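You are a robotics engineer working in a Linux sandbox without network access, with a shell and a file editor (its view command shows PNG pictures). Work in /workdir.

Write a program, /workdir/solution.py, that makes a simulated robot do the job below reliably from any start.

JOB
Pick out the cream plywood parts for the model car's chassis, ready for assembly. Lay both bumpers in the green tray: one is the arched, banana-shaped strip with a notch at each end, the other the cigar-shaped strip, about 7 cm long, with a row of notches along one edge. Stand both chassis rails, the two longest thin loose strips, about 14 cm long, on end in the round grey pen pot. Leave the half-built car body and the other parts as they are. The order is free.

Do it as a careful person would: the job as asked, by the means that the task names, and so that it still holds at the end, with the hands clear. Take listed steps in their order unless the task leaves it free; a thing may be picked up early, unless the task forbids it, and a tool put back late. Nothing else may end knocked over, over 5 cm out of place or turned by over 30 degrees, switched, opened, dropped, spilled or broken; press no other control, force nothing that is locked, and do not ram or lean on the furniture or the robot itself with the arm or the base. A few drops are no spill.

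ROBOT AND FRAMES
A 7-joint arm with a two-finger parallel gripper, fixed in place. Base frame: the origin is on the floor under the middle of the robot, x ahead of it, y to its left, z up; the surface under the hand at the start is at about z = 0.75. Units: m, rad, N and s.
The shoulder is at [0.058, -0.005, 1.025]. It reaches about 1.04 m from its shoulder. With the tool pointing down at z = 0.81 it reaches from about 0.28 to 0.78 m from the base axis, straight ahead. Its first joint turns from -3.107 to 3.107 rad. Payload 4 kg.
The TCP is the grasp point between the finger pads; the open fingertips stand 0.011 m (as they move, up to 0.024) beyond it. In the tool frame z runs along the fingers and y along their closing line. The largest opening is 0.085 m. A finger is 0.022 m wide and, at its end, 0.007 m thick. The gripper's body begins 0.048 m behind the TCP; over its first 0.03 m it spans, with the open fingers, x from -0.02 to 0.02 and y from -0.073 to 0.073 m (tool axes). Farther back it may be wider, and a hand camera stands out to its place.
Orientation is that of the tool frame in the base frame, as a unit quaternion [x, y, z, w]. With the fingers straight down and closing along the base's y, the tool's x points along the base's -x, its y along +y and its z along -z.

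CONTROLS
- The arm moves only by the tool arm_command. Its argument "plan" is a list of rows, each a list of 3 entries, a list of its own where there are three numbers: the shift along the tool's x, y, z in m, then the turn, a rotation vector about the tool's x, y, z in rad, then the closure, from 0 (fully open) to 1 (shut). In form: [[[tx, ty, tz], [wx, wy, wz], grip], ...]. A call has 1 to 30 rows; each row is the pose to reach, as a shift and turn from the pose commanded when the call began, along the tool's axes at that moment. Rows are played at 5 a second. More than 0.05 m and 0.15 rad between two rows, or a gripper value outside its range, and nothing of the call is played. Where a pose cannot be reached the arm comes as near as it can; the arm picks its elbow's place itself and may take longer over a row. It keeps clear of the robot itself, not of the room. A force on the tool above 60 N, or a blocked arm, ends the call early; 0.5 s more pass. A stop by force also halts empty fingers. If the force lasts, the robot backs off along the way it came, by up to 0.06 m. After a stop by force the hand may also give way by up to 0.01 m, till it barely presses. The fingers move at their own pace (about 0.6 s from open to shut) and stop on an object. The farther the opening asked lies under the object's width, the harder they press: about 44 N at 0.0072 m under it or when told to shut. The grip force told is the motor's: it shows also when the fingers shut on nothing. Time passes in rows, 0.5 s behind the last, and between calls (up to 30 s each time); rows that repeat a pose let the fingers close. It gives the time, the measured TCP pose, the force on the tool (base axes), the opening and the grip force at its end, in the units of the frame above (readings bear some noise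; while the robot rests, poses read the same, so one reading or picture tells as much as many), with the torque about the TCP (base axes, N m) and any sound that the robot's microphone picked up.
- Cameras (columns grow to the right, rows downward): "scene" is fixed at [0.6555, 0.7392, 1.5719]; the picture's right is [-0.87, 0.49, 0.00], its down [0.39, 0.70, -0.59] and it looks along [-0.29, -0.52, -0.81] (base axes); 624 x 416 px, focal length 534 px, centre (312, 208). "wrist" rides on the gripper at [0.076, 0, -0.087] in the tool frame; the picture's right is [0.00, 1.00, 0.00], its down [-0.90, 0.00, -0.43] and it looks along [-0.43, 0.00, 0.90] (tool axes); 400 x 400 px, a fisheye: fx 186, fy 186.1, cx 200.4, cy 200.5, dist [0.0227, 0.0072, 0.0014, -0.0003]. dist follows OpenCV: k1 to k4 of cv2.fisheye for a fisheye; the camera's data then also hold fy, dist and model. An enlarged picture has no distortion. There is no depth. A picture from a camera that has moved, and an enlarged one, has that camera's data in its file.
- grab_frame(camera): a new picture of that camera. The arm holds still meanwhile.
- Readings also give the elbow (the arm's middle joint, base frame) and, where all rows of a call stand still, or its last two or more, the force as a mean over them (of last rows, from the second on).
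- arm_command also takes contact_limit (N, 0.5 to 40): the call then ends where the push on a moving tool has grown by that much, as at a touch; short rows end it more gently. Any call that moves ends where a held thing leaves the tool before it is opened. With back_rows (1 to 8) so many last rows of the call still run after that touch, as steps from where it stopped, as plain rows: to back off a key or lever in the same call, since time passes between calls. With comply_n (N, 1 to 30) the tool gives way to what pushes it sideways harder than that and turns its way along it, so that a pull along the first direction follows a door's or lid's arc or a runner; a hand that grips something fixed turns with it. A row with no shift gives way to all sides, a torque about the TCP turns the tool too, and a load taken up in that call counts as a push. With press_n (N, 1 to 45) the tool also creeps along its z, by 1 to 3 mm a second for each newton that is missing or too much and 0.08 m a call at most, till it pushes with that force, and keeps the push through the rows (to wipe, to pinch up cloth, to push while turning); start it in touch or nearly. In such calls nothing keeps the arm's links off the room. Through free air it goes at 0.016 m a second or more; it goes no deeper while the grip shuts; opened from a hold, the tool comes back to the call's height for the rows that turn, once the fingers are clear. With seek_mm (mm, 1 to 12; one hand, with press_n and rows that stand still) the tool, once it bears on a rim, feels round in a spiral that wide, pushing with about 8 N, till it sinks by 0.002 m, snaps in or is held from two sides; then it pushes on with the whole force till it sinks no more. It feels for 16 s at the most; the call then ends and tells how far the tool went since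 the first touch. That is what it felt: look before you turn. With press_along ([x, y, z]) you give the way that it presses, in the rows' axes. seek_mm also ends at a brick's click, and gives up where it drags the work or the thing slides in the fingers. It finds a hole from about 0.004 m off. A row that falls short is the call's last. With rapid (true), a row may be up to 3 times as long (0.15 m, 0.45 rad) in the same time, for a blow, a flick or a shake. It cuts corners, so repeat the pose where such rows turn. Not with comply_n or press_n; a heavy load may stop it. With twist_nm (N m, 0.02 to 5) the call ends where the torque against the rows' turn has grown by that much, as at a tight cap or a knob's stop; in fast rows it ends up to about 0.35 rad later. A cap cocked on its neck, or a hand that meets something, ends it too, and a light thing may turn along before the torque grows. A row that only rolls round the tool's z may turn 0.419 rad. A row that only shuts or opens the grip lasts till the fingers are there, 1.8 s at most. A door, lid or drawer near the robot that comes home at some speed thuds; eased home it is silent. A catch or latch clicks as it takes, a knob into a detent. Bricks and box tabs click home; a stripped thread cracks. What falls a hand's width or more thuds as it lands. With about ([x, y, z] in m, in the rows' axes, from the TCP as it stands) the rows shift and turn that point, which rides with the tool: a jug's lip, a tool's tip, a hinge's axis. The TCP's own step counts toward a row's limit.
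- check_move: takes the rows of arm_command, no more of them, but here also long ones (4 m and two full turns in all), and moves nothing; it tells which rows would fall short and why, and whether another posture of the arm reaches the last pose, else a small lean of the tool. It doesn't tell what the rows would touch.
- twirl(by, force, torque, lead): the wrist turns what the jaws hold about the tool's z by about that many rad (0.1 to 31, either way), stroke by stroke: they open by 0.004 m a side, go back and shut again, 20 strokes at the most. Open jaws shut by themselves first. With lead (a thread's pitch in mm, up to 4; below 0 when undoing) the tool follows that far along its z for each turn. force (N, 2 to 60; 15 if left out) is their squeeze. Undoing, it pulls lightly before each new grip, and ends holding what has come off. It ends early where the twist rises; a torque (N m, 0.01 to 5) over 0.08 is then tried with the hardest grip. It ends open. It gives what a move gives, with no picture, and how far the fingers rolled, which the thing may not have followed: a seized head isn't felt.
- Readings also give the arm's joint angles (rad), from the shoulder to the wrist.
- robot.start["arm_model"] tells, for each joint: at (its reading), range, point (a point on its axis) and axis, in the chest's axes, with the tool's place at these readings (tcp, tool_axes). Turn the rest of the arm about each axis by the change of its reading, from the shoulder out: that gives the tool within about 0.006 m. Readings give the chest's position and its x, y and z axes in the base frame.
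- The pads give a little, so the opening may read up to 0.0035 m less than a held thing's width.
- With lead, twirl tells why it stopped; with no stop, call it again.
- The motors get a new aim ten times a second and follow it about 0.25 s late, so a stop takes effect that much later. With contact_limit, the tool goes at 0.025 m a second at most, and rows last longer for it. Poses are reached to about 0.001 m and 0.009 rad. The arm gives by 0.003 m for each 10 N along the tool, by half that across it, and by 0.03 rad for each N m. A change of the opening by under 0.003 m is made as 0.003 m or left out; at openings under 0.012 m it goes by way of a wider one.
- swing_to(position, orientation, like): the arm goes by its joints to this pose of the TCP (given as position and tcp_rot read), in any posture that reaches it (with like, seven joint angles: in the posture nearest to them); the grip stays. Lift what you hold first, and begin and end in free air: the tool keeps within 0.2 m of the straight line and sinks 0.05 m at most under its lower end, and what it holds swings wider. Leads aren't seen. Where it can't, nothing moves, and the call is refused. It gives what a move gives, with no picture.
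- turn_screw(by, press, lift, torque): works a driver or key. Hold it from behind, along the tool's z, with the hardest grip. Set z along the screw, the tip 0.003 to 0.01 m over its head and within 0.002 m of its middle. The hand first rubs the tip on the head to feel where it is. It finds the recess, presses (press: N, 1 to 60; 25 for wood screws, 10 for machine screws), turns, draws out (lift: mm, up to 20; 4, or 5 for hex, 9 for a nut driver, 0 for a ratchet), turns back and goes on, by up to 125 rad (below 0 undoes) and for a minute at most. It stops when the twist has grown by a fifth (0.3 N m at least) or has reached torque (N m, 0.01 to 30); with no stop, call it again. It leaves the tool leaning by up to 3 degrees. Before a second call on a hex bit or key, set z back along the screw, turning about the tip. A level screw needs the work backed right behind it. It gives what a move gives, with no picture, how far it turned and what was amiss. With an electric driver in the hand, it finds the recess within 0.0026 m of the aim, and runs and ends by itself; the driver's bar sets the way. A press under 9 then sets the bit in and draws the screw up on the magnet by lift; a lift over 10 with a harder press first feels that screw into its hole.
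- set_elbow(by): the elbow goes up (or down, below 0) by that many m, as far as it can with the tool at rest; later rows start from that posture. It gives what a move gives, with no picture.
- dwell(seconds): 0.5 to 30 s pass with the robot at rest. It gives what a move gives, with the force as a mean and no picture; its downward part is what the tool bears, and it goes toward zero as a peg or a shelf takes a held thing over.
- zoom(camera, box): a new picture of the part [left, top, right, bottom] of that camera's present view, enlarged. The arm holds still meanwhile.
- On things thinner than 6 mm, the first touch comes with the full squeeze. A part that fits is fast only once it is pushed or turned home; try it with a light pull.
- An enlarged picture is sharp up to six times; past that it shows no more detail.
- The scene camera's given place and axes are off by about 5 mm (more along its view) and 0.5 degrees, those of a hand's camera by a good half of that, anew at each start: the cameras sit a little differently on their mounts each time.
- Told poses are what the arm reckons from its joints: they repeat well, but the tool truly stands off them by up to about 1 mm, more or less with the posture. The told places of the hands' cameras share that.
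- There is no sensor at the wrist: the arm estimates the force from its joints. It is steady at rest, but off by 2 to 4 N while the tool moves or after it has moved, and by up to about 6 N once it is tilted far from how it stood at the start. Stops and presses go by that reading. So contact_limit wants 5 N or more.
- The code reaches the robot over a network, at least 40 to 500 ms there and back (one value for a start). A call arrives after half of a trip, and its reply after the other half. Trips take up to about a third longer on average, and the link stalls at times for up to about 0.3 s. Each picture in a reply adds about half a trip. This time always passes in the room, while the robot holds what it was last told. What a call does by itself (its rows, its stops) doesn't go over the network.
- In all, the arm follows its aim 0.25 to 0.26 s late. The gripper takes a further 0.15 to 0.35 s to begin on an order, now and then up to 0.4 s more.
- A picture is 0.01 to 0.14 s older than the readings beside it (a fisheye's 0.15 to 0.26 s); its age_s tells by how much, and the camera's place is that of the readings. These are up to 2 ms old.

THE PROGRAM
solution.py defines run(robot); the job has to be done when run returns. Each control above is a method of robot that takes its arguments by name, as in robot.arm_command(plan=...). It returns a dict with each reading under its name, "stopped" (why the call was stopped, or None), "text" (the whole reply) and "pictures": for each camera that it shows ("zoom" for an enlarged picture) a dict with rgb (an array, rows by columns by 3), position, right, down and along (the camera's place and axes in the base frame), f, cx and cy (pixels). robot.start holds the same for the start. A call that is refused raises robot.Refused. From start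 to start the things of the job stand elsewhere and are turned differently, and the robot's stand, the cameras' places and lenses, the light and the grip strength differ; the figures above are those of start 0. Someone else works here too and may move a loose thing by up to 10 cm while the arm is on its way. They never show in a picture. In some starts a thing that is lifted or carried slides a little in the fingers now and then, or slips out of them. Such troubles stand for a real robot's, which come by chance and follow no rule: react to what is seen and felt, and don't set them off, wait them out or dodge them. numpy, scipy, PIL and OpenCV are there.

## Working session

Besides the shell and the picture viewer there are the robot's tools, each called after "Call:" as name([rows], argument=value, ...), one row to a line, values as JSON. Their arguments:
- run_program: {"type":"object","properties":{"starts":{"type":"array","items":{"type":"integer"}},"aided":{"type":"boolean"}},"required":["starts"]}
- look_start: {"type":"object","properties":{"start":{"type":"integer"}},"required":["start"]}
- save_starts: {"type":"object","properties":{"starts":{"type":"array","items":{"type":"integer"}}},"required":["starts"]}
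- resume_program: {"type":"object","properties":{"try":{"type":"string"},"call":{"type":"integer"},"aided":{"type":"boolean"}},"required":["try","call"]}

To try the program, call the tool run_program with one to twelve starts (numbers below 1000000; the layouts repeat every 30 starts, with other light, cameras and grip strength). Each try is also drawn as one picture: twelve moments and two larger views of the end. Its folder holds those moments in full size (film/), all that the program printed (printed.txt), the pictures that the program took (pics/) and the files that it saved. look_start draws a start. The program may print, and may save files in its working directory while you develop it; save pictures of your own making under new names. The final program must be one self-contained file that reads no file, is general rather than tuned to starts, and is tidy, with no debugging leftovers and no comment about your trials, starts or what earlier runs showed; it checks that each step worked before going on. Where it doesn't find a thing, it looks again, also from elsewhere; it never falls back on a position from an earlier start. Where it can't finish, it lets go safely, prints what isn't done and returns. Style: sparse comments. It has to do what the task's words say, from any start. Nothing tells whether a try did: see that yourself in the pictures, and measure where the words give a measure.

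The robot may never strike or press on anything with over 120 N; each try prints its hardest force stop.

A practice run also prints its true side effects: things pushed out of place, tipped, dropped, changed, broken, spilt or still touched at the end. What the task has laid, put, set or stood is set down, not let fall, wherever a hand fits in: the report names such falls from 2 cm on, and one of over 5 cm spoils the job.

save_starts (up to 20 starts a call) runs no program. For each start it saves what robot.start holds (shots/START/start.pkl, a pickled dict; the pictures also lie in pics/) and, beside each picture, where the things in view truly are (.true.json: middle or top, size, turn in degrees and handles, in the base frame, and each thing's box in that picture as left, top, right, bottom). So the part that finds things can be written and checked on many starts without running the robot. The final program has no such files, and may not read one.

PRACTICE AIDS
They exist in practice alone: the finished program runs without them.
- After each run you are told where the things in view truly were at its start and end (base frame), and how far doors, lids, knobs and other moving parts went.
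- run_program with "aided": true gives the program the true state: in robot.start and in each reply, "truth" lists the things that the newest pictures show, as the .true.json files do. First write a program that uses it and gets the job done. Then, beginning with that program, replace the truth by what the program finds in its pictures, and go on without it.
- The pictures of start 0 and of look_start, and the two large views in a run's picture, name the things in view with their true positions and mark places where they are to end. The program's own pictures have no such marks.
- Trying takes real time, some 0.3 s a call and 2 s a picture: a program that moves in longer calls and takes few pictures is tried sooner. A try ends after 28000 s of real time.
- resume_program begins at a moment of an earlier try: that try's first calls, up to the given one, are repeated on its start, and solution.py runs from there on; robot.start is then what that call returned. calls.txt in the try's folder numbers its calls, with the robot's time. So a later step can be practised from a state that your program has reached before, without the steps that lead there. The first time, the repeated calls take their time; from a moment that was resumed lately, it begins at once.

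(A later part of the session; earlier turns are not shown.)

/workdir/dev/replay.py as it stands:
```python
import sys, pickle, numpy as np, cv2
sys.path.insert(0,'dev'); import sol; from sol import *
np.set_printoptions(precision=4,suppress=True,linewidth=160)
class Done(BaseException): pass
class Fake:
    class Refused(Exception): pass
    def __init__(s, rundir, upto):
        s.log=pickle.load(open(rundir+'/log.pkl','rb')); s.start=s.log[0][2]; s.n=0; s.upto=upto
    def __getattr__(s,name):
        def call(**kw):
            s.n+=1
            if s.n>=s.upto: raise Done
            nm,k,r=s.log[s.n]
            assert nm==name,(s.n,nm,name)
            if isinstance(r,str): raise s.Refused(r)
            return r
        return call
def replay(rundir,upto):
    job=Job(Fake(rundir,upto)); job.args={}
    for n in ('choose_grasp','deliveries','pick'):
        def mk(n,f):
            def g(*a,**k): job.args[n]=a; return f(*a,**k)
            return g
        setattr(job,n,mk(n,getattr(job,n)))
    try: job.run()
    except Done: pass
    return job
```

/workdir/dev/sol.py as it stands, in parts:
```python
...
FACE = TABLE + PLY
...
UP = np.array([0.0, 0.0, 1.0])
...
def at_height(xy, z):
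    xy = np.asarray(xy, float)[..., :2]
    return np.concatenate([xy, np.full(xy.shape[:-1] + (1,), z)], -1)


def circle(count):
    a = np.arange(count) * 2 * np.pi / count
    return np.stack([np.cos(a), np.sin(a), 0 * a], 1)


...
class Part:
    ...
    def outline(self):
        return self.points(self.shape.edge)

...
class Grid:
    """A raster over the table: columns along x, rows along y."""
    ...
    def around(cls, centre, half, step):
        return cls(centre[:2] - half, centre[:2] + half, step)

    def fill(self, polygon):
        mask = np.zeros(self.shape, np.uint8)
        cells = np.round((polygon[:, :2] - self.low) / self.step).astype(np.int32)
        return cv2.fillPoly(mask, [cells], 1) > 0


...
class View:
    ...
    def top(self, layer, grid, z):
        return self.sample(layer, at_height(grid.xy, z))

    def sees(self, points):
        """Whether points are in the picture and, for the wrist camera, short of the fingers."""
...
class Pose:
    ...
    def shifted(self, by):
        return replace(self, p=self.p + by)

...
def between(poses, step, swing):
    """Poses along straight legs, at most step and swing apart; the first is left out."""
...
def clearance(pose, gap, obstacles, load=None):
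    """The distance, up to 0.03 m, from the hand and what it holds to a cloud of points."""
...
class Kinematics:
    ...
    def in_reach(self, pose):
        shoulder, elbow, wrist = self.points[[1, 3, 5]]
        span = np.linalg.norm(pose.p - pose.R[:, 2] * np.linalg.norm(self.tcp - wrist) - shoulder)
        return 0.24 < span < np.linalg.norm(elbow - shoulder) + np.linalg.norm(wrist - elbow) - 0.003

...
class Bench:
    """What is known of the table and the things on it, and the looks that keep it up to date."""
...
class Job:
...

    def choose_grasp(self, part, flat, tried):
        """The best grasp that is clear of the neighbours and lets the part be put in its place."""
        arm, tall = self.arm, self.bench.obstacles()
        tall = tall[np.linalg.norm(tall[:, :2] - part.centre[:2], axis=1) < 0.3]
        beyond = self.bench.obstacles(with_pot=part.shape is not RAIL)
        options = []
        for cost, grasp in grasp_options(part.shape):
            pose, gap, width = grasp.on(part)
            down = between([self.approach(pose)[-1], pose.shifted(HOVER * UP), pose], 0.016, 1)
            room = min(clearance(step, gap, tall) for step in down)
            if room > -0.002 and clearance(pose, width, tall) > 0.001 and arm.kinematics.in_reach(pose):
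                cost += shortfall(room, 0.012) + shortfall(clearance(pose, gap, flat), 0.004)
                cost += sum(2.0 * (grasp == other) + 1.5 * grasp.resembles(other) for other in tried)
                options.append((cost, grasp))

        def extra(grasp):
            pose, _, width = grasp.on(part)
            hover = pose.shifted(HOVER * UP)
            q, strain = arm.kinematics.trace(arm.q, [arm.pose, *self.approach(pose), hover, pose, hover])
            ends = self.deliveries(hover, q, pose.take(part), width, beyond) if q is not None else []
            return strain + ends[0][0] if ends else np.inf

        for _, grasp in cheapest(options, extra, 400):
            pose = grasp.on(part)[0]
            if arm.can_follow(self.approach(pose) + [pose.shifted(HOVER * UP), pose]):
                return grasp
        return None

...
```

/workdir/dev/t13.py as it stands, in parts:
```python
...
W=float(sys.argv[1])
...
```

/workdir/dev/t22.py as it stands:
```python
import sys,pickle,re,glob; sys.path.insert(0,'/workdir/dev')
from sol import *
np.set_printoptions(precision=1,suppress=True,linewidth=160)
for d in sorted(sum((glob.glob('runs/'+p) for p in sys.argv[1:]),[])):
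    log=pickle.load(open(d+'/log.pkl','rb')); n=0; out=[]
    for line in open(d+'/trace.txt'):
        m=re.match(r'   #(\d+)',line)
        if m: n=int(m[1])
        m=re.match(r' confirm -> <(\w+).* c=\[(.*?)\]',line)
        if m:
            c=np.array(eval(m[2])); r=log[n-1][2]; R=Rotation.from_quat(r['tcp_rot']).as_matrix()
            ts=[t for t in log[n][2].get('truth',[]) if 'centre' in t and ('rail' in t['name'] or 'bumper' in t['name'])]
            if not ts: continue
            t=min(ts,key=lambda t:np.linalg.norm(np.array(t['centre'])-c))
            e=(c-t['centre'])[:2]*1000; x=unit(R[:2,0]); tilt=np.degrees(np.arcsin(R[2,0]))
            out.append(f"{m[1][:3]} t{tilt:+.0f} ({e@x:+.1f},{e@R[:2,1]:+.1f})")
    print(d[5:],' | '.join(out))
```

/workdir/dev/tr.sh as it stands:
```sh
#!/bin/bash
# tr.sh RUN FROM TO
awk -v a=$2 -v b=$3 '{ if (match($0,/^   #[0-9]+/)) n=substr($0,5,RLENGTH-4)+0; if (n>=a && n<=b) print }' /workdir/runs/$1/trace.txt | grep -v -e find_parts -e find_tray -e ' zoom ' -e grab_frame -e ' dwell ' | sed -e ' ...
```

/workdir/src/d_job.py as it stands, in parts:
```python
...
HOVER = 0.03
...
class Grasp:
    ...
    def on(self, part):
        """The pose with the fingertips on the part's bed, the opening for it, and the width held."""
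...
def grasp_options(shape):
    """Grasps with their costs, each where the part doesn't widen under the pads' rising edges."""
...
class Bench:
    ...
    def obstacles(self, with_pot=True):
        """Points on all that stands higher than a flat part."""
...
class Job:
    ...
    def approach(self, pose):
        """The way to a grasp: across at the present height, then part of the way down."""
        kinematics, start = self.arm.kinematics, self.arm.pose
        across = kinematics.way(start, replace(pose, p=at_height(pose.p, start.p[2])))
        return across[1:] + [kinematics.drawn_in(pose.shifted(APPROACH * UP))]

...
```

```bash
cd /workdir; cat > dev/t27.py <<'E'
from replay import *
import sol
sol.print=lambda *a:None
views=[]
_c=Bench.carve
def carve(self,view): views.append(view); _c(self,view)
Bench.carve=carve
job=replay(sys.argv[1],int(sys.argv[2]))
part,flat,failed=job.args['choose_grasp']
b=job.bench
im=cv2.cvtColor((b.solid.sum(0)*28).astype(np.uint8),cv2.COLOR_GRAY2BGR); g=b.grid
im=cv2.resize(im,None,fx=2,fy=2,interpolation=cv2.INTER_NEAREST)
px=lambda p:((p[...,:2]-g.low)/g.step*2+1).astype(int)
for p in px(part.outline()): cv2.circle(im,tuple(p),1,(0,255,0),-1)
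cv2.polylines(im,[px(b.table)],True,(255,0,0))
im=im[::-1]; im=cv2.resize(im,None,fx=600/max(im.shape),fy=600/max(im.shape)); W=np.zeros((600,1400,3),np.uint8); W[:im.shape[0],:im.shape[1]]=im
W[:400,600:1000]=views[-3].rgb[...,::-1]; W[:400,1000:]=(np.maximum(views[-3].bare,views[-3].green)*255)[...,None]
cv2.imwrite(sys.argv[3],W)
E
export OMP_NUM_THREADS=1; (python dev/t27.py runs/025_start53 153 /tmp/a.png & python dev/t27.py runs/025_start32 110 /tmp/b.png; wait); python -c "
import cv2,numpy as np
cv2.imwrite('dev/o.png',np.vstack([cv2.imread('/tmp/a.png'),cv2.imread('/tmp/b.png')]))"
```

```text
(no output)
```

View /workdir/dev/o.png

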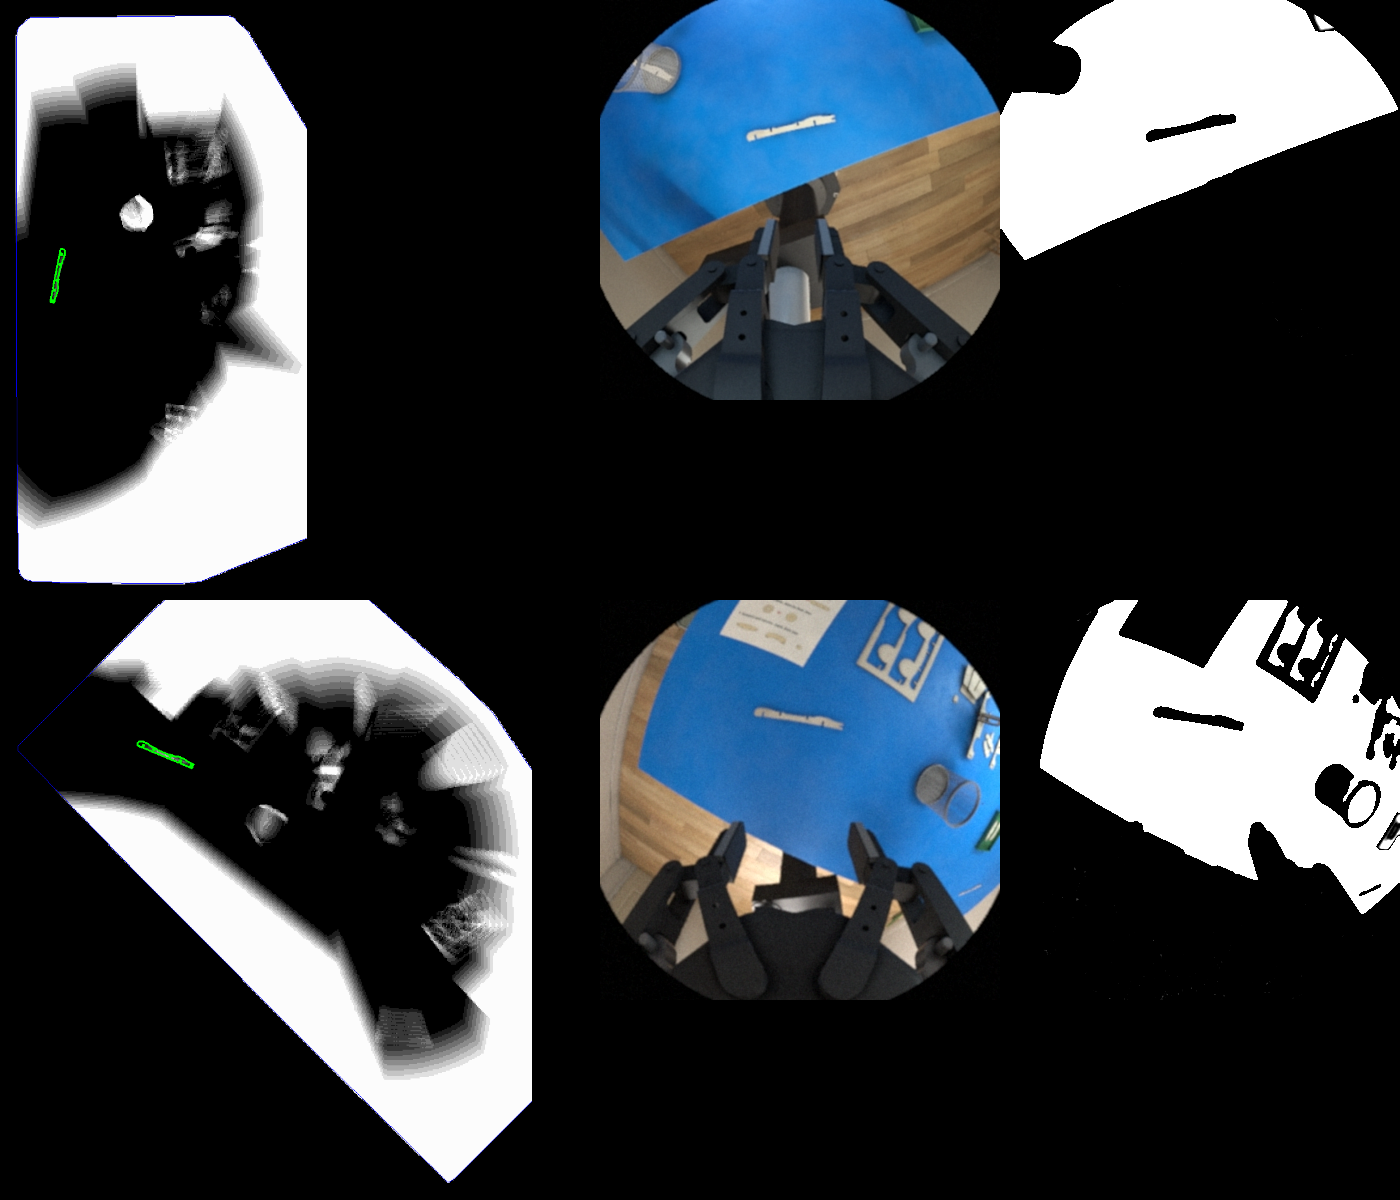

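```bash
cd /workdir; cat >> dev/t27.py <<'E'
tall=b.obstacles(); near=tall[np.linalg.norm(tall[:,:2]-part.centre[:2],axis=1)<0.09]
print(sys.argv[1],len(near),'near'); print(np.round((near-part.centre)@part.axes*1000)[:12].tolist())
for cost,g in grasp_options(part.shape):
    pose,gap,width=g.on(part); down=between([job.approach(pose)[-1],pose.shifted(HOVER*UP),pose],0.016,1)
    print(g.facing,round(np.degrees(g.tilt)),'room %.4f close %.4f'%(min(clearance(s,gap,tall) for s in down),clearance(pose,width,tall)),job.arm.kinematics.in_reach(pose))
for view in views[-3:]:
    grid = Grid.around(view.eye, 0.45, 0.0015); ground = at_height(grid.xy, FACE)
    seen = view.sees(ground) & (np.linalg.norm(ground - view.eye, axis=-1) < 0.5)
    low = view.top(np.maximum(view.bare, view.green), grid, FACE) > 0.5
    inland = ndimage.binary_erosion(grid.fill(b.table), iterations=20, border_value=1)
    labels, _ = ndimage.label(ndimage.binary_opening(~((low | ~inland) & seen)))
    c=np.round((part.centre[:2]-grid.low)/grid.step).astype(int); l=labels[c[1]-3:c[1]+4,c[0]-3:c[0]+4].max()
    print('area cm2',(labels==l).sum()*grid.step**2*1e4)
E
export OMP_NUM_THREADS=1; (python dev/t27.py runs/025_start53 153 /tmp/a.png > /tmp/a.txt & python dev/t27.py runs/025_start32 110 /tmp/b.png > /tmp/b.txt; wait); cat /tmp/a.txt /tmp/b.txt
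```

```text
runs/025_start53 134 near
[[61.0, -0.0, 17.0], [60.0, 5.0, 17.0], [59.0, -4.0, 17.0], [57.0, 2.0, 17.0], [55.0, -2.0, 17.0], [54.0, 4.0, 17.0], [52.0, 1.0, 17.0], [50.0, 7.0, 17.0], [49.0, -3.0, 17.0], [48.0, 3.0, 17.0], [46.0, -0.0, 17.0], [45.0, 6.0, 17.0]]
1 30 room 0.0052 close -0.0008 True
-1 30 room 0.0011 close -0.0003 True
1 20 room 0.0052 close -0.0008 True
-1 20 room -0.0005 close -0.0008 True
1 38 room 0.0052 close -0.0008 True
-1 38 room 0.0031 close -0.0003 True
1 12 room 0.0030 close -0.0008 True
-1 12 room -0.0008 close -0.0008 True
area cm2 20.340000000000003
area cm2 20.16
area cm2 20.655
runs/025_start32 219 near
[[47.0, -5.0, 17.0], [53.0, -2.0, 17.0], [58.0, -0.0, 17.0], [43.0, -3.0, 17.0], [49.0, -1.0, 17.0], [54.0, 1.0, 17.0], [60.0, 4.0, 17.0], [34.0, -4.0, 17.0], [39.0, -2.0, 17.0], [45.0, 1.0, 17.0], [50.0, 3.0, 17.0], [56.0, 5.0, 17.0]]
1 30 room 0.0045 close -0.0007 True
-1 30 room -0.0007 close -0.0007 True
1 20 room 0.0036 close -0.0009 True
-1 20 room -0.0007 close -0.0007 True
1 38 room 0.0022 close -0.0006 False
-1 38 room 0.0014 close 0.0002 True
1 12 room 0.0002 close -0.0012 True
-1 12 room -0.0007 close -0.0007 True
area cm2 21.2625
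area cm2 20.7225
area cm2 21.375
```

```bash
cd /workdir; dev/tr.sh 025_start48 116 131 220; dev/tr.sh 025_start31 138 150 220;  dev/tr.sh 025_start45 141 153 220; python dev/t22.py '025*'
```

```text
 find_pot -> [[0.5665, 0.0498], 1.8441] (0.6s)
 find -> [<chassi c=[0.495, 0.2294, 0.753] yaw=67.6 pitch=0.0 s=0.971>, view] (9.5s)
   #119 check every row is in reach
 choose_grasp -> Grasp(along=(0.040378783870818065), facing=-1, tilt=(0.3490658503988659), endwise=False) (4.8s)
   #120 rows=1 t=280.1 p=[0.4267, 0.1991, 0.9545] gap=0.0248 g=0.0 q=[-0.05, 0.47, -0.79, 1.72, 0.37, 1.11, -0.42]  
   #121 rows=30 t=286.7 p=[0.512, 0.2685, 0.8859] gap=0.0248 g=0.1 q=[0.61, 0.88, -0.07, 1.08, 0.23, 1.5, -2.68]  
 find_pot -> [[0.5658, 0.0463], 2.3543] (0.7s)
   #123 rows=4 t=289.2 p=[0.5114, 0.269, 0.8064] gap=0.0248 g=0.1 q=[0.6, 0.97, -0.08, 1.16, 0.25, 1.33, -2.72]  
 confirm -> <chassi c=[0.4941, 0.2283, 0.753] yaw=67.5 pitch=0.0 s=0.976> (0.2s)
   #126 rows=1 t=291.8 p=[0.5113, 0.2678, 0.8062] gap=0.0248 g=0.0 q=[0.6, 0.97, -0.08, 1.16, 0.24, 1.32, -2.72]  
 offset [1.0, 0.4, -0.2] [-0.002, -0.001, -0.004]
   #127 rows=6 t=293.6 p=[0.5106, 0.2673, 0.7808] gap=0.0248 g=0.0 q=[0.6, 1.0, -0.07, 1.18, 0.24, 1.28, -2.73]  
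   #128 rows=11 t=296.3 p=[0.5105, 0.2675, 0.776] gap=0.0248 g=0.1 q=[0.61, 1.01, -0.07, 1.18, 0.24, 1.27, -2.73] STOP 11: the force on the tool changed by as much as was asked; the commanded po 
 touch -> -0.0004 (0.0s)
   #129 rows=1 t=298.2 p=[0.512, 0.2679, 0.779] gap=0.0079 g=0.1 q=[0.6, 1.01, -0.07, 1.18, 0.24, 1.27, -2.72]  
   #130 rows=1 t=299.6 p=[0.5119, 0.2679, 0.7793] gap=0.0173 g=0.1 q=[0.6, 1.01, -0.07, 1.18, 0.24, 1.27, -2.72]  
>> chassis rail: the fingers missed it
   #131 rows=7 t=301.6 p=[0.5109, 0.2678, 0.9553] gap=0.0173 g=0.1 q=[0.61, 0.82, -0.08, 0.97, 0.22, 1.66, -2.65]  
   #138 rows=1 t=337.5 p=[0.2234, 0.3042, 0.9548] gap=0.0248 g=0.0 q=[1.38, 0.2, 0.36, 1.96, -0.08, 0.99, -0.04]  
   #139 rows=30 t=344.3 p=[0.2992, 0.4048, 0.9542] gap=0.0248 g=0.1 q=[1.48, 0.82, 0.91, 1.22, -0.46, 1.67, -2.64]  
   #140 rows=4 t=345.9 p=[0.3042, 0.4118, 0.8859] gap=0.0248 g=0.1 q=[1.43, 0.93, 0.89, 1.25, -0.58, 1.6, -2.77]  
 find_pot -> [[0.2383, 0.2395], 0.4215] (0.6s)
   #142 rows=4 t=348.9 p=[0.3039, 0.4114, 0.8057] gap=0.0248 g=0.0 q=[1.43, 1.04, 0.86, 1.32, -0.65, 1.46, -2.73]  
 confirm -> <chassi c=[0.2742, 0.3731, 0.753] yaw=-125.9 pitch=0.0 s=0.973> (0.3s)
   #145 rows=1 t=352.3 p=[0.3014, 0.4117, 0.8063] gap=0.0248 g=0.2 q=[1.44, 1.04, 0.86, 1.33, -0.65, 1.45, -2.73]  
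 offset [-0.5, 0.1, -0.1] [-0.004, -0.001, 0.0]
   #146 rows=6 t=354.3 p=[0.3019, 0.4119, 0.7812] gap=0.0248 g=0.0 q=[1.43, 1.08, 0.84, 1.34, -0.67, 1.41, -2.72]  
   #147 rows=11 t=357.0 p=[0.3022, 0.4119, 0.7762] gap=0.0248 g=0.1 q=[1.43, 1.08, 0.84, 1.34, -0.68, 1.4, -2.72] STOP 9: the force on the tool changed by as much as was asked; the commanded pos 
 touch -> -0.0002 (0.0s)
   #148 rows=1 t=362.8 p=[0.3022, 0.4119, 0.7765] gap=0.0129 g=5.4 q=[1.43, 1.08, 0.84, 1.34, -0.68, 1.4, -2.72]  
   #149 rows=1 t=364.0 p=[0.3022, 0.4118, 0.7765] gap=0.017 g=0.2 q=[1.43, 1.08, 0.84, 1.34, -0.68, 1.4, -2.72]  
>> chassis rail: the fingers missed it
   #150 rows=7 t=366.2 p=[0.3027, 0.4114, 0.9549] gap=0.017 g=0.2 q=[1.43, 0.85, 0.91, 1.15, -0.52, 1.74, -2.81]  
   #141 check every row is in reach
 choose_grasp -> Grasp(along=(-0.04690192378864669), facing=1, tilt=(0.5235987755982988), endwise=False) (1.1s)
   #142 rows=1 t=350.8 p=[0.4224, 0.3981, 0.9546] gap=0.0249 g=0.1 q=[1.12, 0.64, 0.52, 1.31, -0.32, 1.27, 0.16]  
   #143 rows=26 t=357.2 p=[0.5248, 0.4273, 0.886] gap=0.0249 g=0.2 q=[0.52, 1.19, -0.08, 0.47, -0.37, 1.76, 2.11]  
 find_pot -> [[0.2362, 0.6516], 1.5274] (0.8s)
   #145 rows=4 t=360.7 p=[0.5253, 0.4273, 0.8061] gap=0.0249 g=0.0 q=[0.51, 1.26, -0.09, 0.57, -0.35, 1.6, 2.18]  
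 confirm -> <chassi c=[0.4777, 0.4486, 0.753] yaw=154.4 pitch=0.0 s=0.974> (0.2s)
   #148 rows=1 t=364.5 p=[0.5246, 0.4266, 0.8062] gap=0.0249 g=0.0 q=[0.51, 1.25, -0.09, 0.58, -0.35, 1.6, 2.18]  
 offset [-0.0, 0.5, -0.2] [0.002, 0.001, -0.003]
   #149 rows=6 t=366.7 p=[0.5245, 0.4263, 0.7806] gap=0.0249 g=0.1 q=[0.52, 1.28, -0.06, 0.6, -0.38, 1.56, 2.21]  
   #150 rows=11 t=369.8 p=[0.5246, 0.4263, 0.7764] gap=0.0249 g=0.3 q=[0.52, 1.29, -0.06, 0.6, -0.38, 1.56, 2.21] STOP 11: the force on the tool changed by as much as was asked; the commanded po 
 touch -> 0.0000 (0.0s)
   #151 rows=1 t=375.7 p=[0.5247, 0.4263, 0.7768] gap=0.0129 g=5.9 q=[0.52, 1.29, -0.06, 0.6, -0.38, 1.56, 2.21]  
   #152 rows=1 t=377.2 p=[0.5249, 0.4267, 0.7767] gap=0.0165 g=0.0 q=[0.52, 1.29, -0.06, 0.6, -0.38, 1.56, 2.21]  
>> chassis rail: the fingers missed it
   #153 rows=7 t=379.6 p=[0.5241, 0.4256, 0.9551] gap=0.0168 g=0.1 q=[0.52, 1.19, -0.1, 0.26, -0.38, 1.96, 2.02]  
025_start30 cig t-9 (+0.3,-0.3) | ban t+9 (+0.2,+1.0) | cha t+20 (-0.7,+1.1) | cha t+20 (+1.4,+0.2)
025_start31 cig t+14 (-0.6,-0.4) | ban t+21 (-0.2,-0.4) | cha t+30 (+0.7,+0.3) | cha t+20 (+1.8,+0.9) | cha t+30 (+1.1,+1.2)
025_start32 cig t+21 (-1.4,+0.4) | ban t+21 (-0.9,+0.5)
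025_start33 cig t-21 (+1.2,-0.4) | ban t-21 (+1.0,-0.2) | cha t+30 (+0.4,-1.5) | cha t+30 (+0.4,-1.4)
025_start35 cig t+14 (-1.0,-0.8) | ban t+14 (-0.8,-1.5) | cha t+30 (+0.7,+0.9) | cha t+30 (+0.2,-1.8)
025_start37 cig t+21 (-0.4,-1.2) | ban t+14 (+0.9,-0.4) | cha t+30 (+1.0,+1.5) | cha t+30 (+0.8,+2.1)
025_start38 cig t+14 (-0.6,-1.6) | ban t-9 (-1.5,+0.2) | cha t+30 (-0.2,+1.1) | cha t+30 (+1.5,-0.8)
025_start39 cig t+14 (-0.1,+1.7) | ban t+21 (-0.9,+1.7) | cha t+30 (+0.4,+0.2) | cha t+30 (+0.8,+1.9)
025_start45 cig t+21 (+0.2,-0.4) | ban t+14 (-0.7,-0.0) | cha t+30 (-0.4,+0.1) | cha t+30 (-0.8,-0.1) | cha t+38 (+0.9,-0.2)
025_start48 cig t-21 (+1.1,+0.2) | ban t-21 (+0.5,+0.0) | cha t+20 (+0.1,+0.9) | cha t+30 (+0.7,-1.2) | cha t+30 (+0.2,+0.3)
025_start53 cig t-21 (-0.4,-1.1) | ban t-21 (-0.1,-0.8) | cha t+30 (+0.5,-1.0)
025_start56 cig t+21 (+0.3,-0.2) | ban t+21 (+0.4,-0.1) | cha t+30 (-0.7,-0.2) | cha t+20 (+0.5,-0.2)
```

```bash
cd /workdir; python - <<'E'
import pickle,numpy as np
for run,ids in (('025_start48',(127,128,129,130)),('025_start31',(147,148)),('025_start45',(150,151))):
    log=pickle.load(open(f'runs/{run}/log.pkl','rb'))
    for i in ids:
        n,kw,r=log[i]
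        print(run,i,[l for l in r['text'].split('\n') if not l.startswith(('chest','elbow','joint','tcp_rot','truth'))], np.round(kw['plan'][-1][0],4))
        print('     ',[ (t['centre'],t['yaw'],t['tilt']) for t in r.get('truth',[]) if 'rail' in t['name']])
E
grep -h -A1 "touch ->" runs/02[45]*/trace.txt | grep -E "rows=1 " | sed 's/q=.*//' | head -0
python - <<'E'
import pickle,numpy as np,glob
for run in sorted(glob.glob('/workdir/runs/02[45]*')):
    log=pickle.load(open(run+'/log.pkl','rb')); out=[]
    for i in range(2,len(log)-1):
        n,kw,r=log[i]; pn,pk,pr=log[i-1]
        if n=='arm_command' and len(kw['plan'])==1 and pn=='arm_command' and 'contact_limit' in pk and r['finger_gap']<pr['finger_gap']-0.002:
            out.append(f"dt={r['t']-pr['t']:.1f} dz={1000*(r['position'][2]-pr['position'][2]):.1f} F={pr['ft_force'][2]:.0f}>{r['ft_force'][2]:.0f} g={r['grasp_force']:.0f}")
    print(run[-11:],' | '.join(out))
E
```

```text
025_start48 127 ['t: 293.6', 'position: [0.5106, 0.2673, 0.7808]', 'ft_force: [-0.2, -1.0, 2.8]', 'wrist_torque: [0.23, -0.04, 0.03]', 'finger_gap: 0.0248', 'grasp_force: 0.0'] [-0.0086  0.      0.0235]
      [([0.356, -0.359, 0.751], -152.0, 0), ([0.495, 0.228, 0.751], 67.0, 0)]
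025_start48 128 ['t: 296.3', 'position: [0.5105, 0.2675, 0.776]', 'ft_force: [-1.0, -0.3, 2.5]', 'wrist_torque: [0.03, -0.12, 0.09]', 'finger_gap: 0.0248', 'grasp_force: 0.1', "stopped in row 11: the force on the tool changed by as much as was asked; the commanded pose now lies on the row's line, as far along as the tool got"] [-0.0034  0.      0.0094]
      [([0.356, -0.359, 0.751], -152.0, 0), ([0.495, 0.228, 0.751], 67.0, 0)]
025_start48 129 ['t: 298.2', 'position: [0.512, 0.2679, 0.779]', 'ft_force: [0.8, 0.5, 5.5]', 'mean force: [0.11, -0.05, 4.81]', 'wrist_torque: [0.01, -0.09, 0.25]', 'finger_gap: 0.0079', 'grasp_force: 0.1'] [0. 0. 0.]
      [([0.356, -0.359, 0.751], -152.0, 0), ([0.494, 0.229, 0.751], 70.0, 0)]
025_start48 130 ['t: 299.6', 'position: [0.5119, 0.2679, 0.7793]', 'ft_force: [-0.7, -0.4, 0.4]', 'mean force: [-0.56, -0.28, 0.97]', 'wrist_torque: [0.02, -0.17, 0.24]', 'finger_gap: 0.0173', 'grasp_force: 0.1'] [0. 0. 0.]
      [([0.356, -0.359, 0.751], -152.0, 0), ([0.494, 0.229, 0.751], 70.0, 0)]
025_start31 147 ['t: 357.0', 'position: [0.3022, 0.4119, 0.7762]', 'ft_force: [-0.7, -0.6, 1.8]', 'wrist_torque: [0.22, -0.18, 0.08]', 'finger_gap: 0.0248', 'grasp_force: 0.1', "stopped in row 9: the force on the tool changed by as much as was asked; the commanded pose now lies on the row's line, as far along as the tool got"] [-0.0034  0.      0.0094]
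      [([0.506, 0.485, 0.819], -125.0, 71), ([0.276, 0.374, 0.751], -126.0, 0)]
025_start31 148 ['t: 362.8', 'position: [0.3022, 0.4119, 0.7765]', 'ft_force: [-0.5, -0.5, 2.3]', 'mean force: [-0.49, -0.46, 2.26]', 'wrist_torque: [0.2, -0.2, 0.06]', 'finger_gap: 0.0129', 'grasp_force: 5.4'] [0. 0. 0.]
      [([0.506, 0.485, 0.819], -125.0, 71), ([0.276, 0.373, 0.751], -125.0, 0)]
025_start45 150 ['t: 369.8', 'position: [0.5246, 0.4263, 0.7764]', 'ft_force: [0.2, -0.1, 0.5]', 'wrist_torque: [0.09, 0.04, 0.27]', 'finger_gap: 0.0249', 'grasp_force: 0.3', "stopped in row 11: the force on the tool changed by as much as was asked; the commanded pose now lies on the row's line, as far along as the tool got"] [-0.005   0.      0.0087]
      [([0.245, 0.644, 0.81], 176.0, 54), ([0.477, 0.449, 0.751], 155.0, 0)]
025_start45 151 ['t: 375.7', 'position: [0.5247, 0.4263, 0.7768]', 'ft_force: [-0.2, -0.2, -0.7]', 'mean force: [-0.24, -0.28, -0.65]', 'wrist_torque: [0.11, 0.0, 0.26]', 'finger_gap: 0.0129', 'grasp_force: 5.9'] [0. 0. 0.]
      [([0.245, 0.644, 0.81], 176.0, 54), ([0.477, 0.449, 0.751], 154.0, 0)]
024_start13 dt=1.2 dz=0.4 F=1>0 g=17 | dt=1.2 dz=0.4 F=3>2 g=21 | dt=1.4 dz=0.4 F=2>4 g=19
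024_start14 dt=1.4 dz=0.3 F=0>0 g=17 | dt=1.5 dz=0.4 F=1>1 g=20 | dt=1.5 dz=0.3 F=-0>-0 g=19
024_start16 dt=1.8 dz=0.2 F=-0>1 g=18 | dt=1.6 dz=0.5 F=-0>1 g=20 | dt=1.5 dz=0.3 F=-1>-1 g=20
024_start17 dt=1.3 dz=0.4 F=1>2 g=19 | dt=1.2 dz=0.7 F=2>3 g=15 | dt=1.4 dz=0.4 F=1>0 g=16
024_start18 dt=1.2 dz=0.3 F=1>3 g=17 | dt=1.4 dz=0.1 F=0>2 g=20 | dt=1.4 dz=0.5 F=2>2 g=19
024_start23 dt=1.0 dz=0.2 F=2>3 g=19 | dt=2.0 dz=0.5 F=1>3 g=19 | dt=1.4 dz=0.3 F=0>0 g=16
024_start24 dt=1.3 dz=0.2 F=0>0 g=20 | dt=1.8 dz=0.4 F=-0>-1 g=20 | dt=1.9 dz=0.4 F=1>3 g=20
024_start26 dt=1.7 dz=0.4 F=2>2 g=18 | dt=5.9 dz=0.5 F=2>4 g=17 | dt=1.4 dz=0.4 F=2>1 g=18 | dt=1.5 dz=0.3 F=2>2 g=18
024_start27 dt=0.8 dz=0.3 F=2>2 g=17 | dt=1.3 dz=0.4 F=0>3 g=18 | dt=1.1 dz=0.5 F=-0>2 g=19
024_start28 dt=2.2 dz=0.3 F=2>2 g=22 | dt=5.6 dz=0.4 F=-0>1 g=6 | dt=5.6 dz=0.4 F=2>2 g=7
024_start29 dt=1.0 dz=0.5 F=-1>-1 g=19 | dt=1.4 dz=0.5 F=-2>2 g=16 | dt=1.4 dz=0.3 F=0>-1 g=17
/024_start4 dt=1.4 dz=0.3 F=-0>2 g=17 | dt=1.4 dz=0.4 F=-0>-1 g=16 | dt=1.9 dz=0.3 F=-1>-1 g=17
025_start30 dt=1.2 dz=0.3 F=1>1 g=18 | dt=1.6 dz=0.2 F=1>2 g=16 | dt=1.5 dz=0.5 F=0>3 g=18 | dt=2.0 dz=0.4 F=-2>0 g=16
025_start31 dt=2.0 dz=0.3 F=2>0 g=20 | dt=5.8 dz=0.3 F=1>2 g=6 | dt=5.8 dz=0.3 F=2>2 g=5 | dt=5.9 dz=0.4 F=1>0 g=7
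025_start32 dt=1.7 dz=0.8 F=3>5 g=20
025_start33 dt=1.3 dz=0.3 F=2>1 g=20 | dt=1.3 dz=0.4 F=1>1 g=18 | dt=1.6 dz=0.5 F=1>3 g=19
025_start35 dt=1.6 dz=0.3 F=3>4 g=18 | dt=1.7 dz=0.3 F=1>1 g=17 | dt=1.3 dz=0.4 F=0>2 g=18
025_start37 dt=1.2 dz=0.3 F=2>-1 g=17 | dt=1.2 dz=0.4 F=0>0 g=18 | dt=1.5 dz=0.3 F=2>-0 g=17
025_start38 dt=1.0 dz=0.4 F=1>4 g=16 | dt=1.7 dz=0.2 F=1>0 g=18 | dt=1.7 dz=0.4 F=-1>-2 g=16 | dt=2.0 dz=0.3 F=3>3 g=16
025_start39 dt=1.4 dz=0.3 F=1>0 g=18 | dt=1.5 dz=0.3 F=3>5 g=19 | dt=1.3 dz=0.5 F=3>2 g=20
025_start45 dt=2.3 dz=0.3 F=1>0 g=21 | dt=2.5 dz=0.4 F=3>2 g=21 | dt=5.9 dz=0.4 F=0>-1 g=6 | dt=5.9 dz=0.3 F=3>3 g=7
025_start48 dt=1.2 dz=0.3 F=1>3 g=19 | dt=1.9 dz=3.0 F=2>6 g=0 | dt=1.2 dz=0.4 F=2>-0 g=16 | dt=1.2 dz=0.3 F=2>1 g=19
025_start53 dt=1.8 dz=0.4 F=2>3 g=22 | dt=2.0 dz=0.4 F=2>4 g=22
025_start56 dt=1.4 dz=0.4 F=2>4 g=19 | dt=1.9 dz=0.3 F=2>1 g=19 | dt=1.6 dz=0.4 F=-0>2 g=15
```

```bash
cd /workdir; grep -nE "find_standing|count_standing|stand ->|>>" runs/025_start33/trace.txt | cut -c1-220 | head -30; grep -nE "find_standing|count_standing|stand ->|>>" runs/025_start56/trace.txt | cut -c1-220 | head -20; dev/tr.sh 025_start56 156 180 200
```

```text
195:>> chassis rail: there is no safe way to take it
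258: stand -> True (0.4s)
266: find_standing -> [[[0.5695, 0.0258, 0.753], [0.5533, -0.0187, 0.8816]]] (0.4s)
267: count_standing -> 1 (1.3s)
290: find_standing -> [] (0.3s)
297: find_standing -> [] (0.2s)
304: find_standing -> [] (0.3s)
305: count_standing -> 0 (4.0s)
355: stand -> True (0.3s)
363: find_standing -> [[[0.5615, 0.0491, 0.753], [0.5822, -0.0213, 0.8687]], [[0.5575, 0.0291, 0.753], [0.5575, -0.0205, 0.8807]]] (0.4s)
364: count_standing -> 2 (1.2s)
560:>> chassis rail: not found
567: find_standing -> [[[0.5615, 0.0491, 0.753], [0.5822, -0.0213, 0.8687]], [[0.5655, 0.0251, 0.753], [0.5546, -0.0196, 0.8821]]] (0.4s)
568: count_standing -> 2 (1.3s)
591: find_standing -> [[[0.5618, 0.0454, 0.753], [0.5829, -0.0214, 0.8708]], [[0.5818, 0.0174, 0.753], [0.5493, -0.0164, 0.8817]]] (0.4s)
592: count_standing -> 2 (1.3s)
795:>> chassis rail: not found
802: find_standing -> [[[0.5622, 0.0498, 0.753], [0.583, -0.0206, 0.8687]], [[0.5542, 0.0298, 0.753], [0.5558, -0.0184, 0.8812]]] (0.3s)
803: count_standing -> 2 (1.3s)
812:>> Not seen in place: chassis rail
813:>> cpu 986
225: stand -> True (0.3s)
233: find_standing -> [[[0.2103, 0.6887, 0.753], [0.2807, 0.7095, 0.8687]]] (0.2s)
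234: count_standing -> 1 (1.1s)
280:>> chassis rail: the part slipped out of the fingers
290: find_standing -> [[[0.1943, 0.6835, 0.753], [0.2647, 0.7043, 0.8687]]] (0.3s)
297: find_standing -> [[[0.1916, 0.6791, 0.753], [0.2651, 0.7041, 0.8659]]] (0.4s)
304: find_standing -> [[[0.1849, 0.6769, 0.753], [0.2611, 0.7059, 0.8631]]] (0.3s)
305: count_standing -> 1 (3.7s)
492:>> chassis rail: not found
499: find_standing -> [[[0.1943, 0.6835, 0.753], [0.2647, 0.7042, 0.8687]]] (0.3s)
500: count_standing -> 1 (1.3s)
523: find_standing -> [[[0.1935, 0.6834, 0.753], [0.2639, 0.7042, 0.8687]]] (0.4s)
524: count_standing -> 1 (1.2s)
703:>> chassis rail: not found
710: find_standing -> [[[0.1943, 0.6833, 0.753], [0.2647, 0.7041, 0.8687]]] (0.2s)
711: count_standing -> 1 (1.0s)
734: find_standing -> [[[0.1943, 0.6834, 0.753], [0.2647, 0.7041, 0.8687]]] (0.3s)
735: count_standing -> 1 (1.2s)
918:>> chassis rail: not found
925: find_standing -> [[[0.2028, 0.6834, 0.753], [0.2657, 0.7049, 0.8728]]] (0.3s)
 fit_held -> <chassi c=[0.5609, 0.1013, 0.7832] yaw=56.5 pitch=0.6 s=0.999> (0.7s)
 route -> [<Pose [0.5345, 0.0623, 0.8063] [55.8, 20.0, 0.0]>, <Pose [0.5205, 0.1201, 0.8063] [70.9, 20.0, 0.0]>, <Pose [0.5065, 0.1778, 0.8063] [86.0, 20.0, 0.0]>, <Pose [0.4925, 0.2356, 0.8063] [101.
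   #157 check every row is in reach
   #158 rows=30 t=326.9 p=[0.3621, 0.5613, 0.8062] gap=0.0128 g=38.8 q=[0.9, 1.38, -0.68, 0.32, 0.44, 1.78, 2.4]  
   #159 rows=16 t=330.9 p=[0.2702, 0.7313, 1.0038] gap=0.0104 g=28.4 q=[1.37, 1.04, -0.4, 0.46, 0.79, 1.44, 2.05]  
 fit_held -> <chassi c=[0.2401, 0.7109, 0.9887] yaw=-151.1 pitch=7.8 s=0.428> (0.9s)
 find_pot -> [[0.2349, 0.6957], 2.0047] (0.5s)
   #163 rows=5 t=337.3 p=[0.2225, 0.7065, 1.0202] gap=0.0104 g=28.7 q=[1.6, 0.82, -0.17, 1.15, 1.22, 1.14, 1.36]  
 offset [-0.1, -0.1, -1.0] [0.004, -0.001, 0.004]
   #164 rows=29 t=343.9 p=[0.2239, 0.707, 0.8812] gap=0.0104 g=28.1 q=[1.64, 1.0, -0.09, 1.26, 1.35, 1.01, 1.06]  
   #165 rows=21 t=346.0 p=[0.2227, 0.7063, 0.8706] gap=0.0016 g=0.1 q=[1.64, 1.02, -0.09, 1.26, 1.35, 1.02, 1.04] STOP 8: the held thing left the tool; the commanded pose is now the measured one 
>> chassis rail: the part slipped out of the fingers
   #166 rows=4 t=347.7 p=[0.2224, 0.7062, 0.9555] gap=0.0 g=31.1 q=[1.62, 0.9, -0.13, 1.22, 1.27, 1.08, 1.21]  
   #167 rows=3 t=349.8 p=[0.222, 0.7063, 1.0058] gap=0.0 g=30.9 q=[1.61, 0.84, -0.15, 1.17, 1.23, 1.13, 1.32]  
   #168 swing_to rows=0 t=354.9 p=[0.2104, 0.6238, 1.0052] gap=0.0 g=31.4 q=[1.33, 0.9, -0.01, 0.59, 0.0, 1.66, -0.09]  
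   #169 rows=2 t=356.0 p=[0.2102, 0.6239, 0.956] gap=0.0 g=31.5 q=[1.33, 0.89, -0.01, 0.75, 0.01, 1.5, -0.09]  
 find_pot -> [[0.2183, 0.6915], 1.9504] (0.6s)
 find_standing -> [[[0.1943, 0.6835, 0.753], [0.2647, 0.7043, 0.8687]]] (0.3s)
   #173 rows=3 t=360.8 p=[0.1361, 0.6381, 0.9549] gap=0.0 g=31.0 q=[1.44, 0.9, -0.04, 0.74, 0.03, 1.5, -0.1]  
 find_pot -> [[0.2196, 0.6911], 1.9597] (0.4s)
 find_standing -> [[[0.1916, 0.6791, 0.753], [0.2651, 0.7041, 0.8659]]] (0.4s)
   #177 rows=4 t=366.0 p=[0.257, 0.6, 0.9555] gap=0.0 g=31.4 q=[1.25, 0.86, -0.01, 0.82, 0.01, 1.46, -0.09]  
 find_pot -> [[0.2169, 0.6929], 1.9794] (0.8s)
 find_standing -> [[[0.1849, 0.6769, 0.753], [0.2611, 0.7059, 0.8631]]] (0.3s)
 count_standing -> 1 (3.7s)
```

```bash
cd /workdir; cat dev/potset.py | head -60; ls -la dev/potset.pkl
```

```text
import sys,pickle,glob,os; sys.path.insert(0,'/workdir/dev')
from sol import *
fn='/workdir/dev/potset.pkl'
data=pickle.load(open(fn,'rb')) if os.path.exists(fn) else {}
for run in sorted(glob.glob('/workdir/runs/*/log.pkl')):
    key=run.split('/')[-2]
    if key in data or int(key[:3])<11: continue
    log=pickle.load(open(run,'rb')); out=[]
    for n,(name,kw,r) in enumerate(log):
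        if name!='zoom' or kw['camera']!='wrist' or not isinstance(r,dict): continue
        T=r.get('truth',[]); pots=[t for t in T if t['name']=='pen pot']; pic=r['pictures']['zoom']
        if not pots or not 250<pic['f']<340 or not 1.03<pic['position'][2]<1.055: continue
        pot=np.array(pots[0]['centre'][:2])
        rails=[t for t in T if 'rail' in t['name'] and t['centre'][2]>0.8]
        off=np.linalg.norm(np.array(pic['position'][:2])-pot)
        if off>0.1 or any(t['foot_top_z'][0]>0.76 for t in rails): continue
        v=View(pic,np.array([0,0,-0.003]))
        if not v.sees(at_height(pot,POT_TOP+0.03)+0.055*circle(8)).all(): continue
        if any(o[3]==len(rails) and np.linalg.norm(np.array(o[1]['position'])-pic['position'])<0.01 for o in out): continue
        out.append((n,pic,pot,len(rails),off))
    data[key]=out; del log
pickle.dump(data,open(fn,'wb')); print({k:len(v) for k,v in data.items()})
-rw-r--r-- 1 agent agent 12012222 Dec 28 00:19 dev/potset.pkl
```

```bash
cd /workdir; cat > dev/pics.py <<'E'
import pickle,sys,numpy as np,cv2
out=[]
for a in sys.argv[1:]:
    run,ids=a.split(':'); log=pickle.load(open(f'/workdir/runs/{run}/log.pkl','rb'))
    for i in map(int,ids.split(',')):
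        while log[i][0] not in('zoom','grab_frame'): i+=1
        pic=list(log[i][2]['pictures'].values())[0]
        im=cv2.resize(np.ascontiguousarray(pic['rgb'][...,::-1]),(400,400)); cv2.putText(im,f'{run[4:]} #{i}',(5,15),0,0.5,(0,255,255),1); out.append(im)
        print(run,i,[(t['centre'],t['yaw'],t['tilt'],t['foot_top_z']) for t in log[i][2].get('truth',[]) if 'rail' in t['name'] and t['centre'][2]>0.76])
while len(out)%3: out.append(np.zeros((400,400,3),np.uint8))
cv2.imwrite('/workdir/dev/o.png',np.vstack([np.hstack(out[k:k+3]) for k in range(0,len(out),3)]))
E
grep -nE "zoom|count_standing" runs/025_start33/trace.txt | sed -n '/^26[0-9]/,/^305/p' | cut -c1-100; python dev/pics.py 025_start56:155,160,171 025_start33:143,155,159
```

```text
265:   #150 zoom {'camera': 'wrist', 'box': [118, 33, 282, 197]}
267: count_standing -> 1 (1.3s)
273:   #154 zoom {'camera': 'wrist', 'box': [145, 62, 257, 174]}
281:   #158 zoom {'camera': 'wrist', 'box': [146, 60, 258, 172]}
289:   #162 zoom {'camera': 'wrist', 'box': [118, 33, 281, 197]}
296:   #166 zoom {'camera': 'wrist', 'box': [199, 51, 351, 203]}
303:   #170 zoom {'camera': 'wrist', 'box': [54, 48, 207, 201]}
305: count_standing -> 0 (4.0s)
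025_start56 156 [([0.56, 0.101, 0.781], 56.0, 0, [0.779, 0.782]), ([0.24, 0.696, 0.81], -168.0, 54, [0.754, 0.867])]
025_start56 161 [([0.269, 0.726, 0.961], -149.0, 48, [0.909, 1.014]), ([0.24, 0.696, 0.81], -168.0, 54, [0.754, 0.867])]
025_start56 172 [([0.223, 0.694, 0.811], -164.0, 55, [0.754, 0.868]), ([0.227, 0.689, 0.811], -164.0, 55, [0.754, 0.868])]
025_start33 143 [([0.557, 0.01, 0.821], 81.0, 75, [0.754, 0.887])]
025_start33 156 [([0.557, 0.004, 0.819], 83.0, 70, [0.754, 0.884])]
025_start33 160 [([0.557, 0.004, 0.819], 83.0, 70, [0.754, 0.884])]
```

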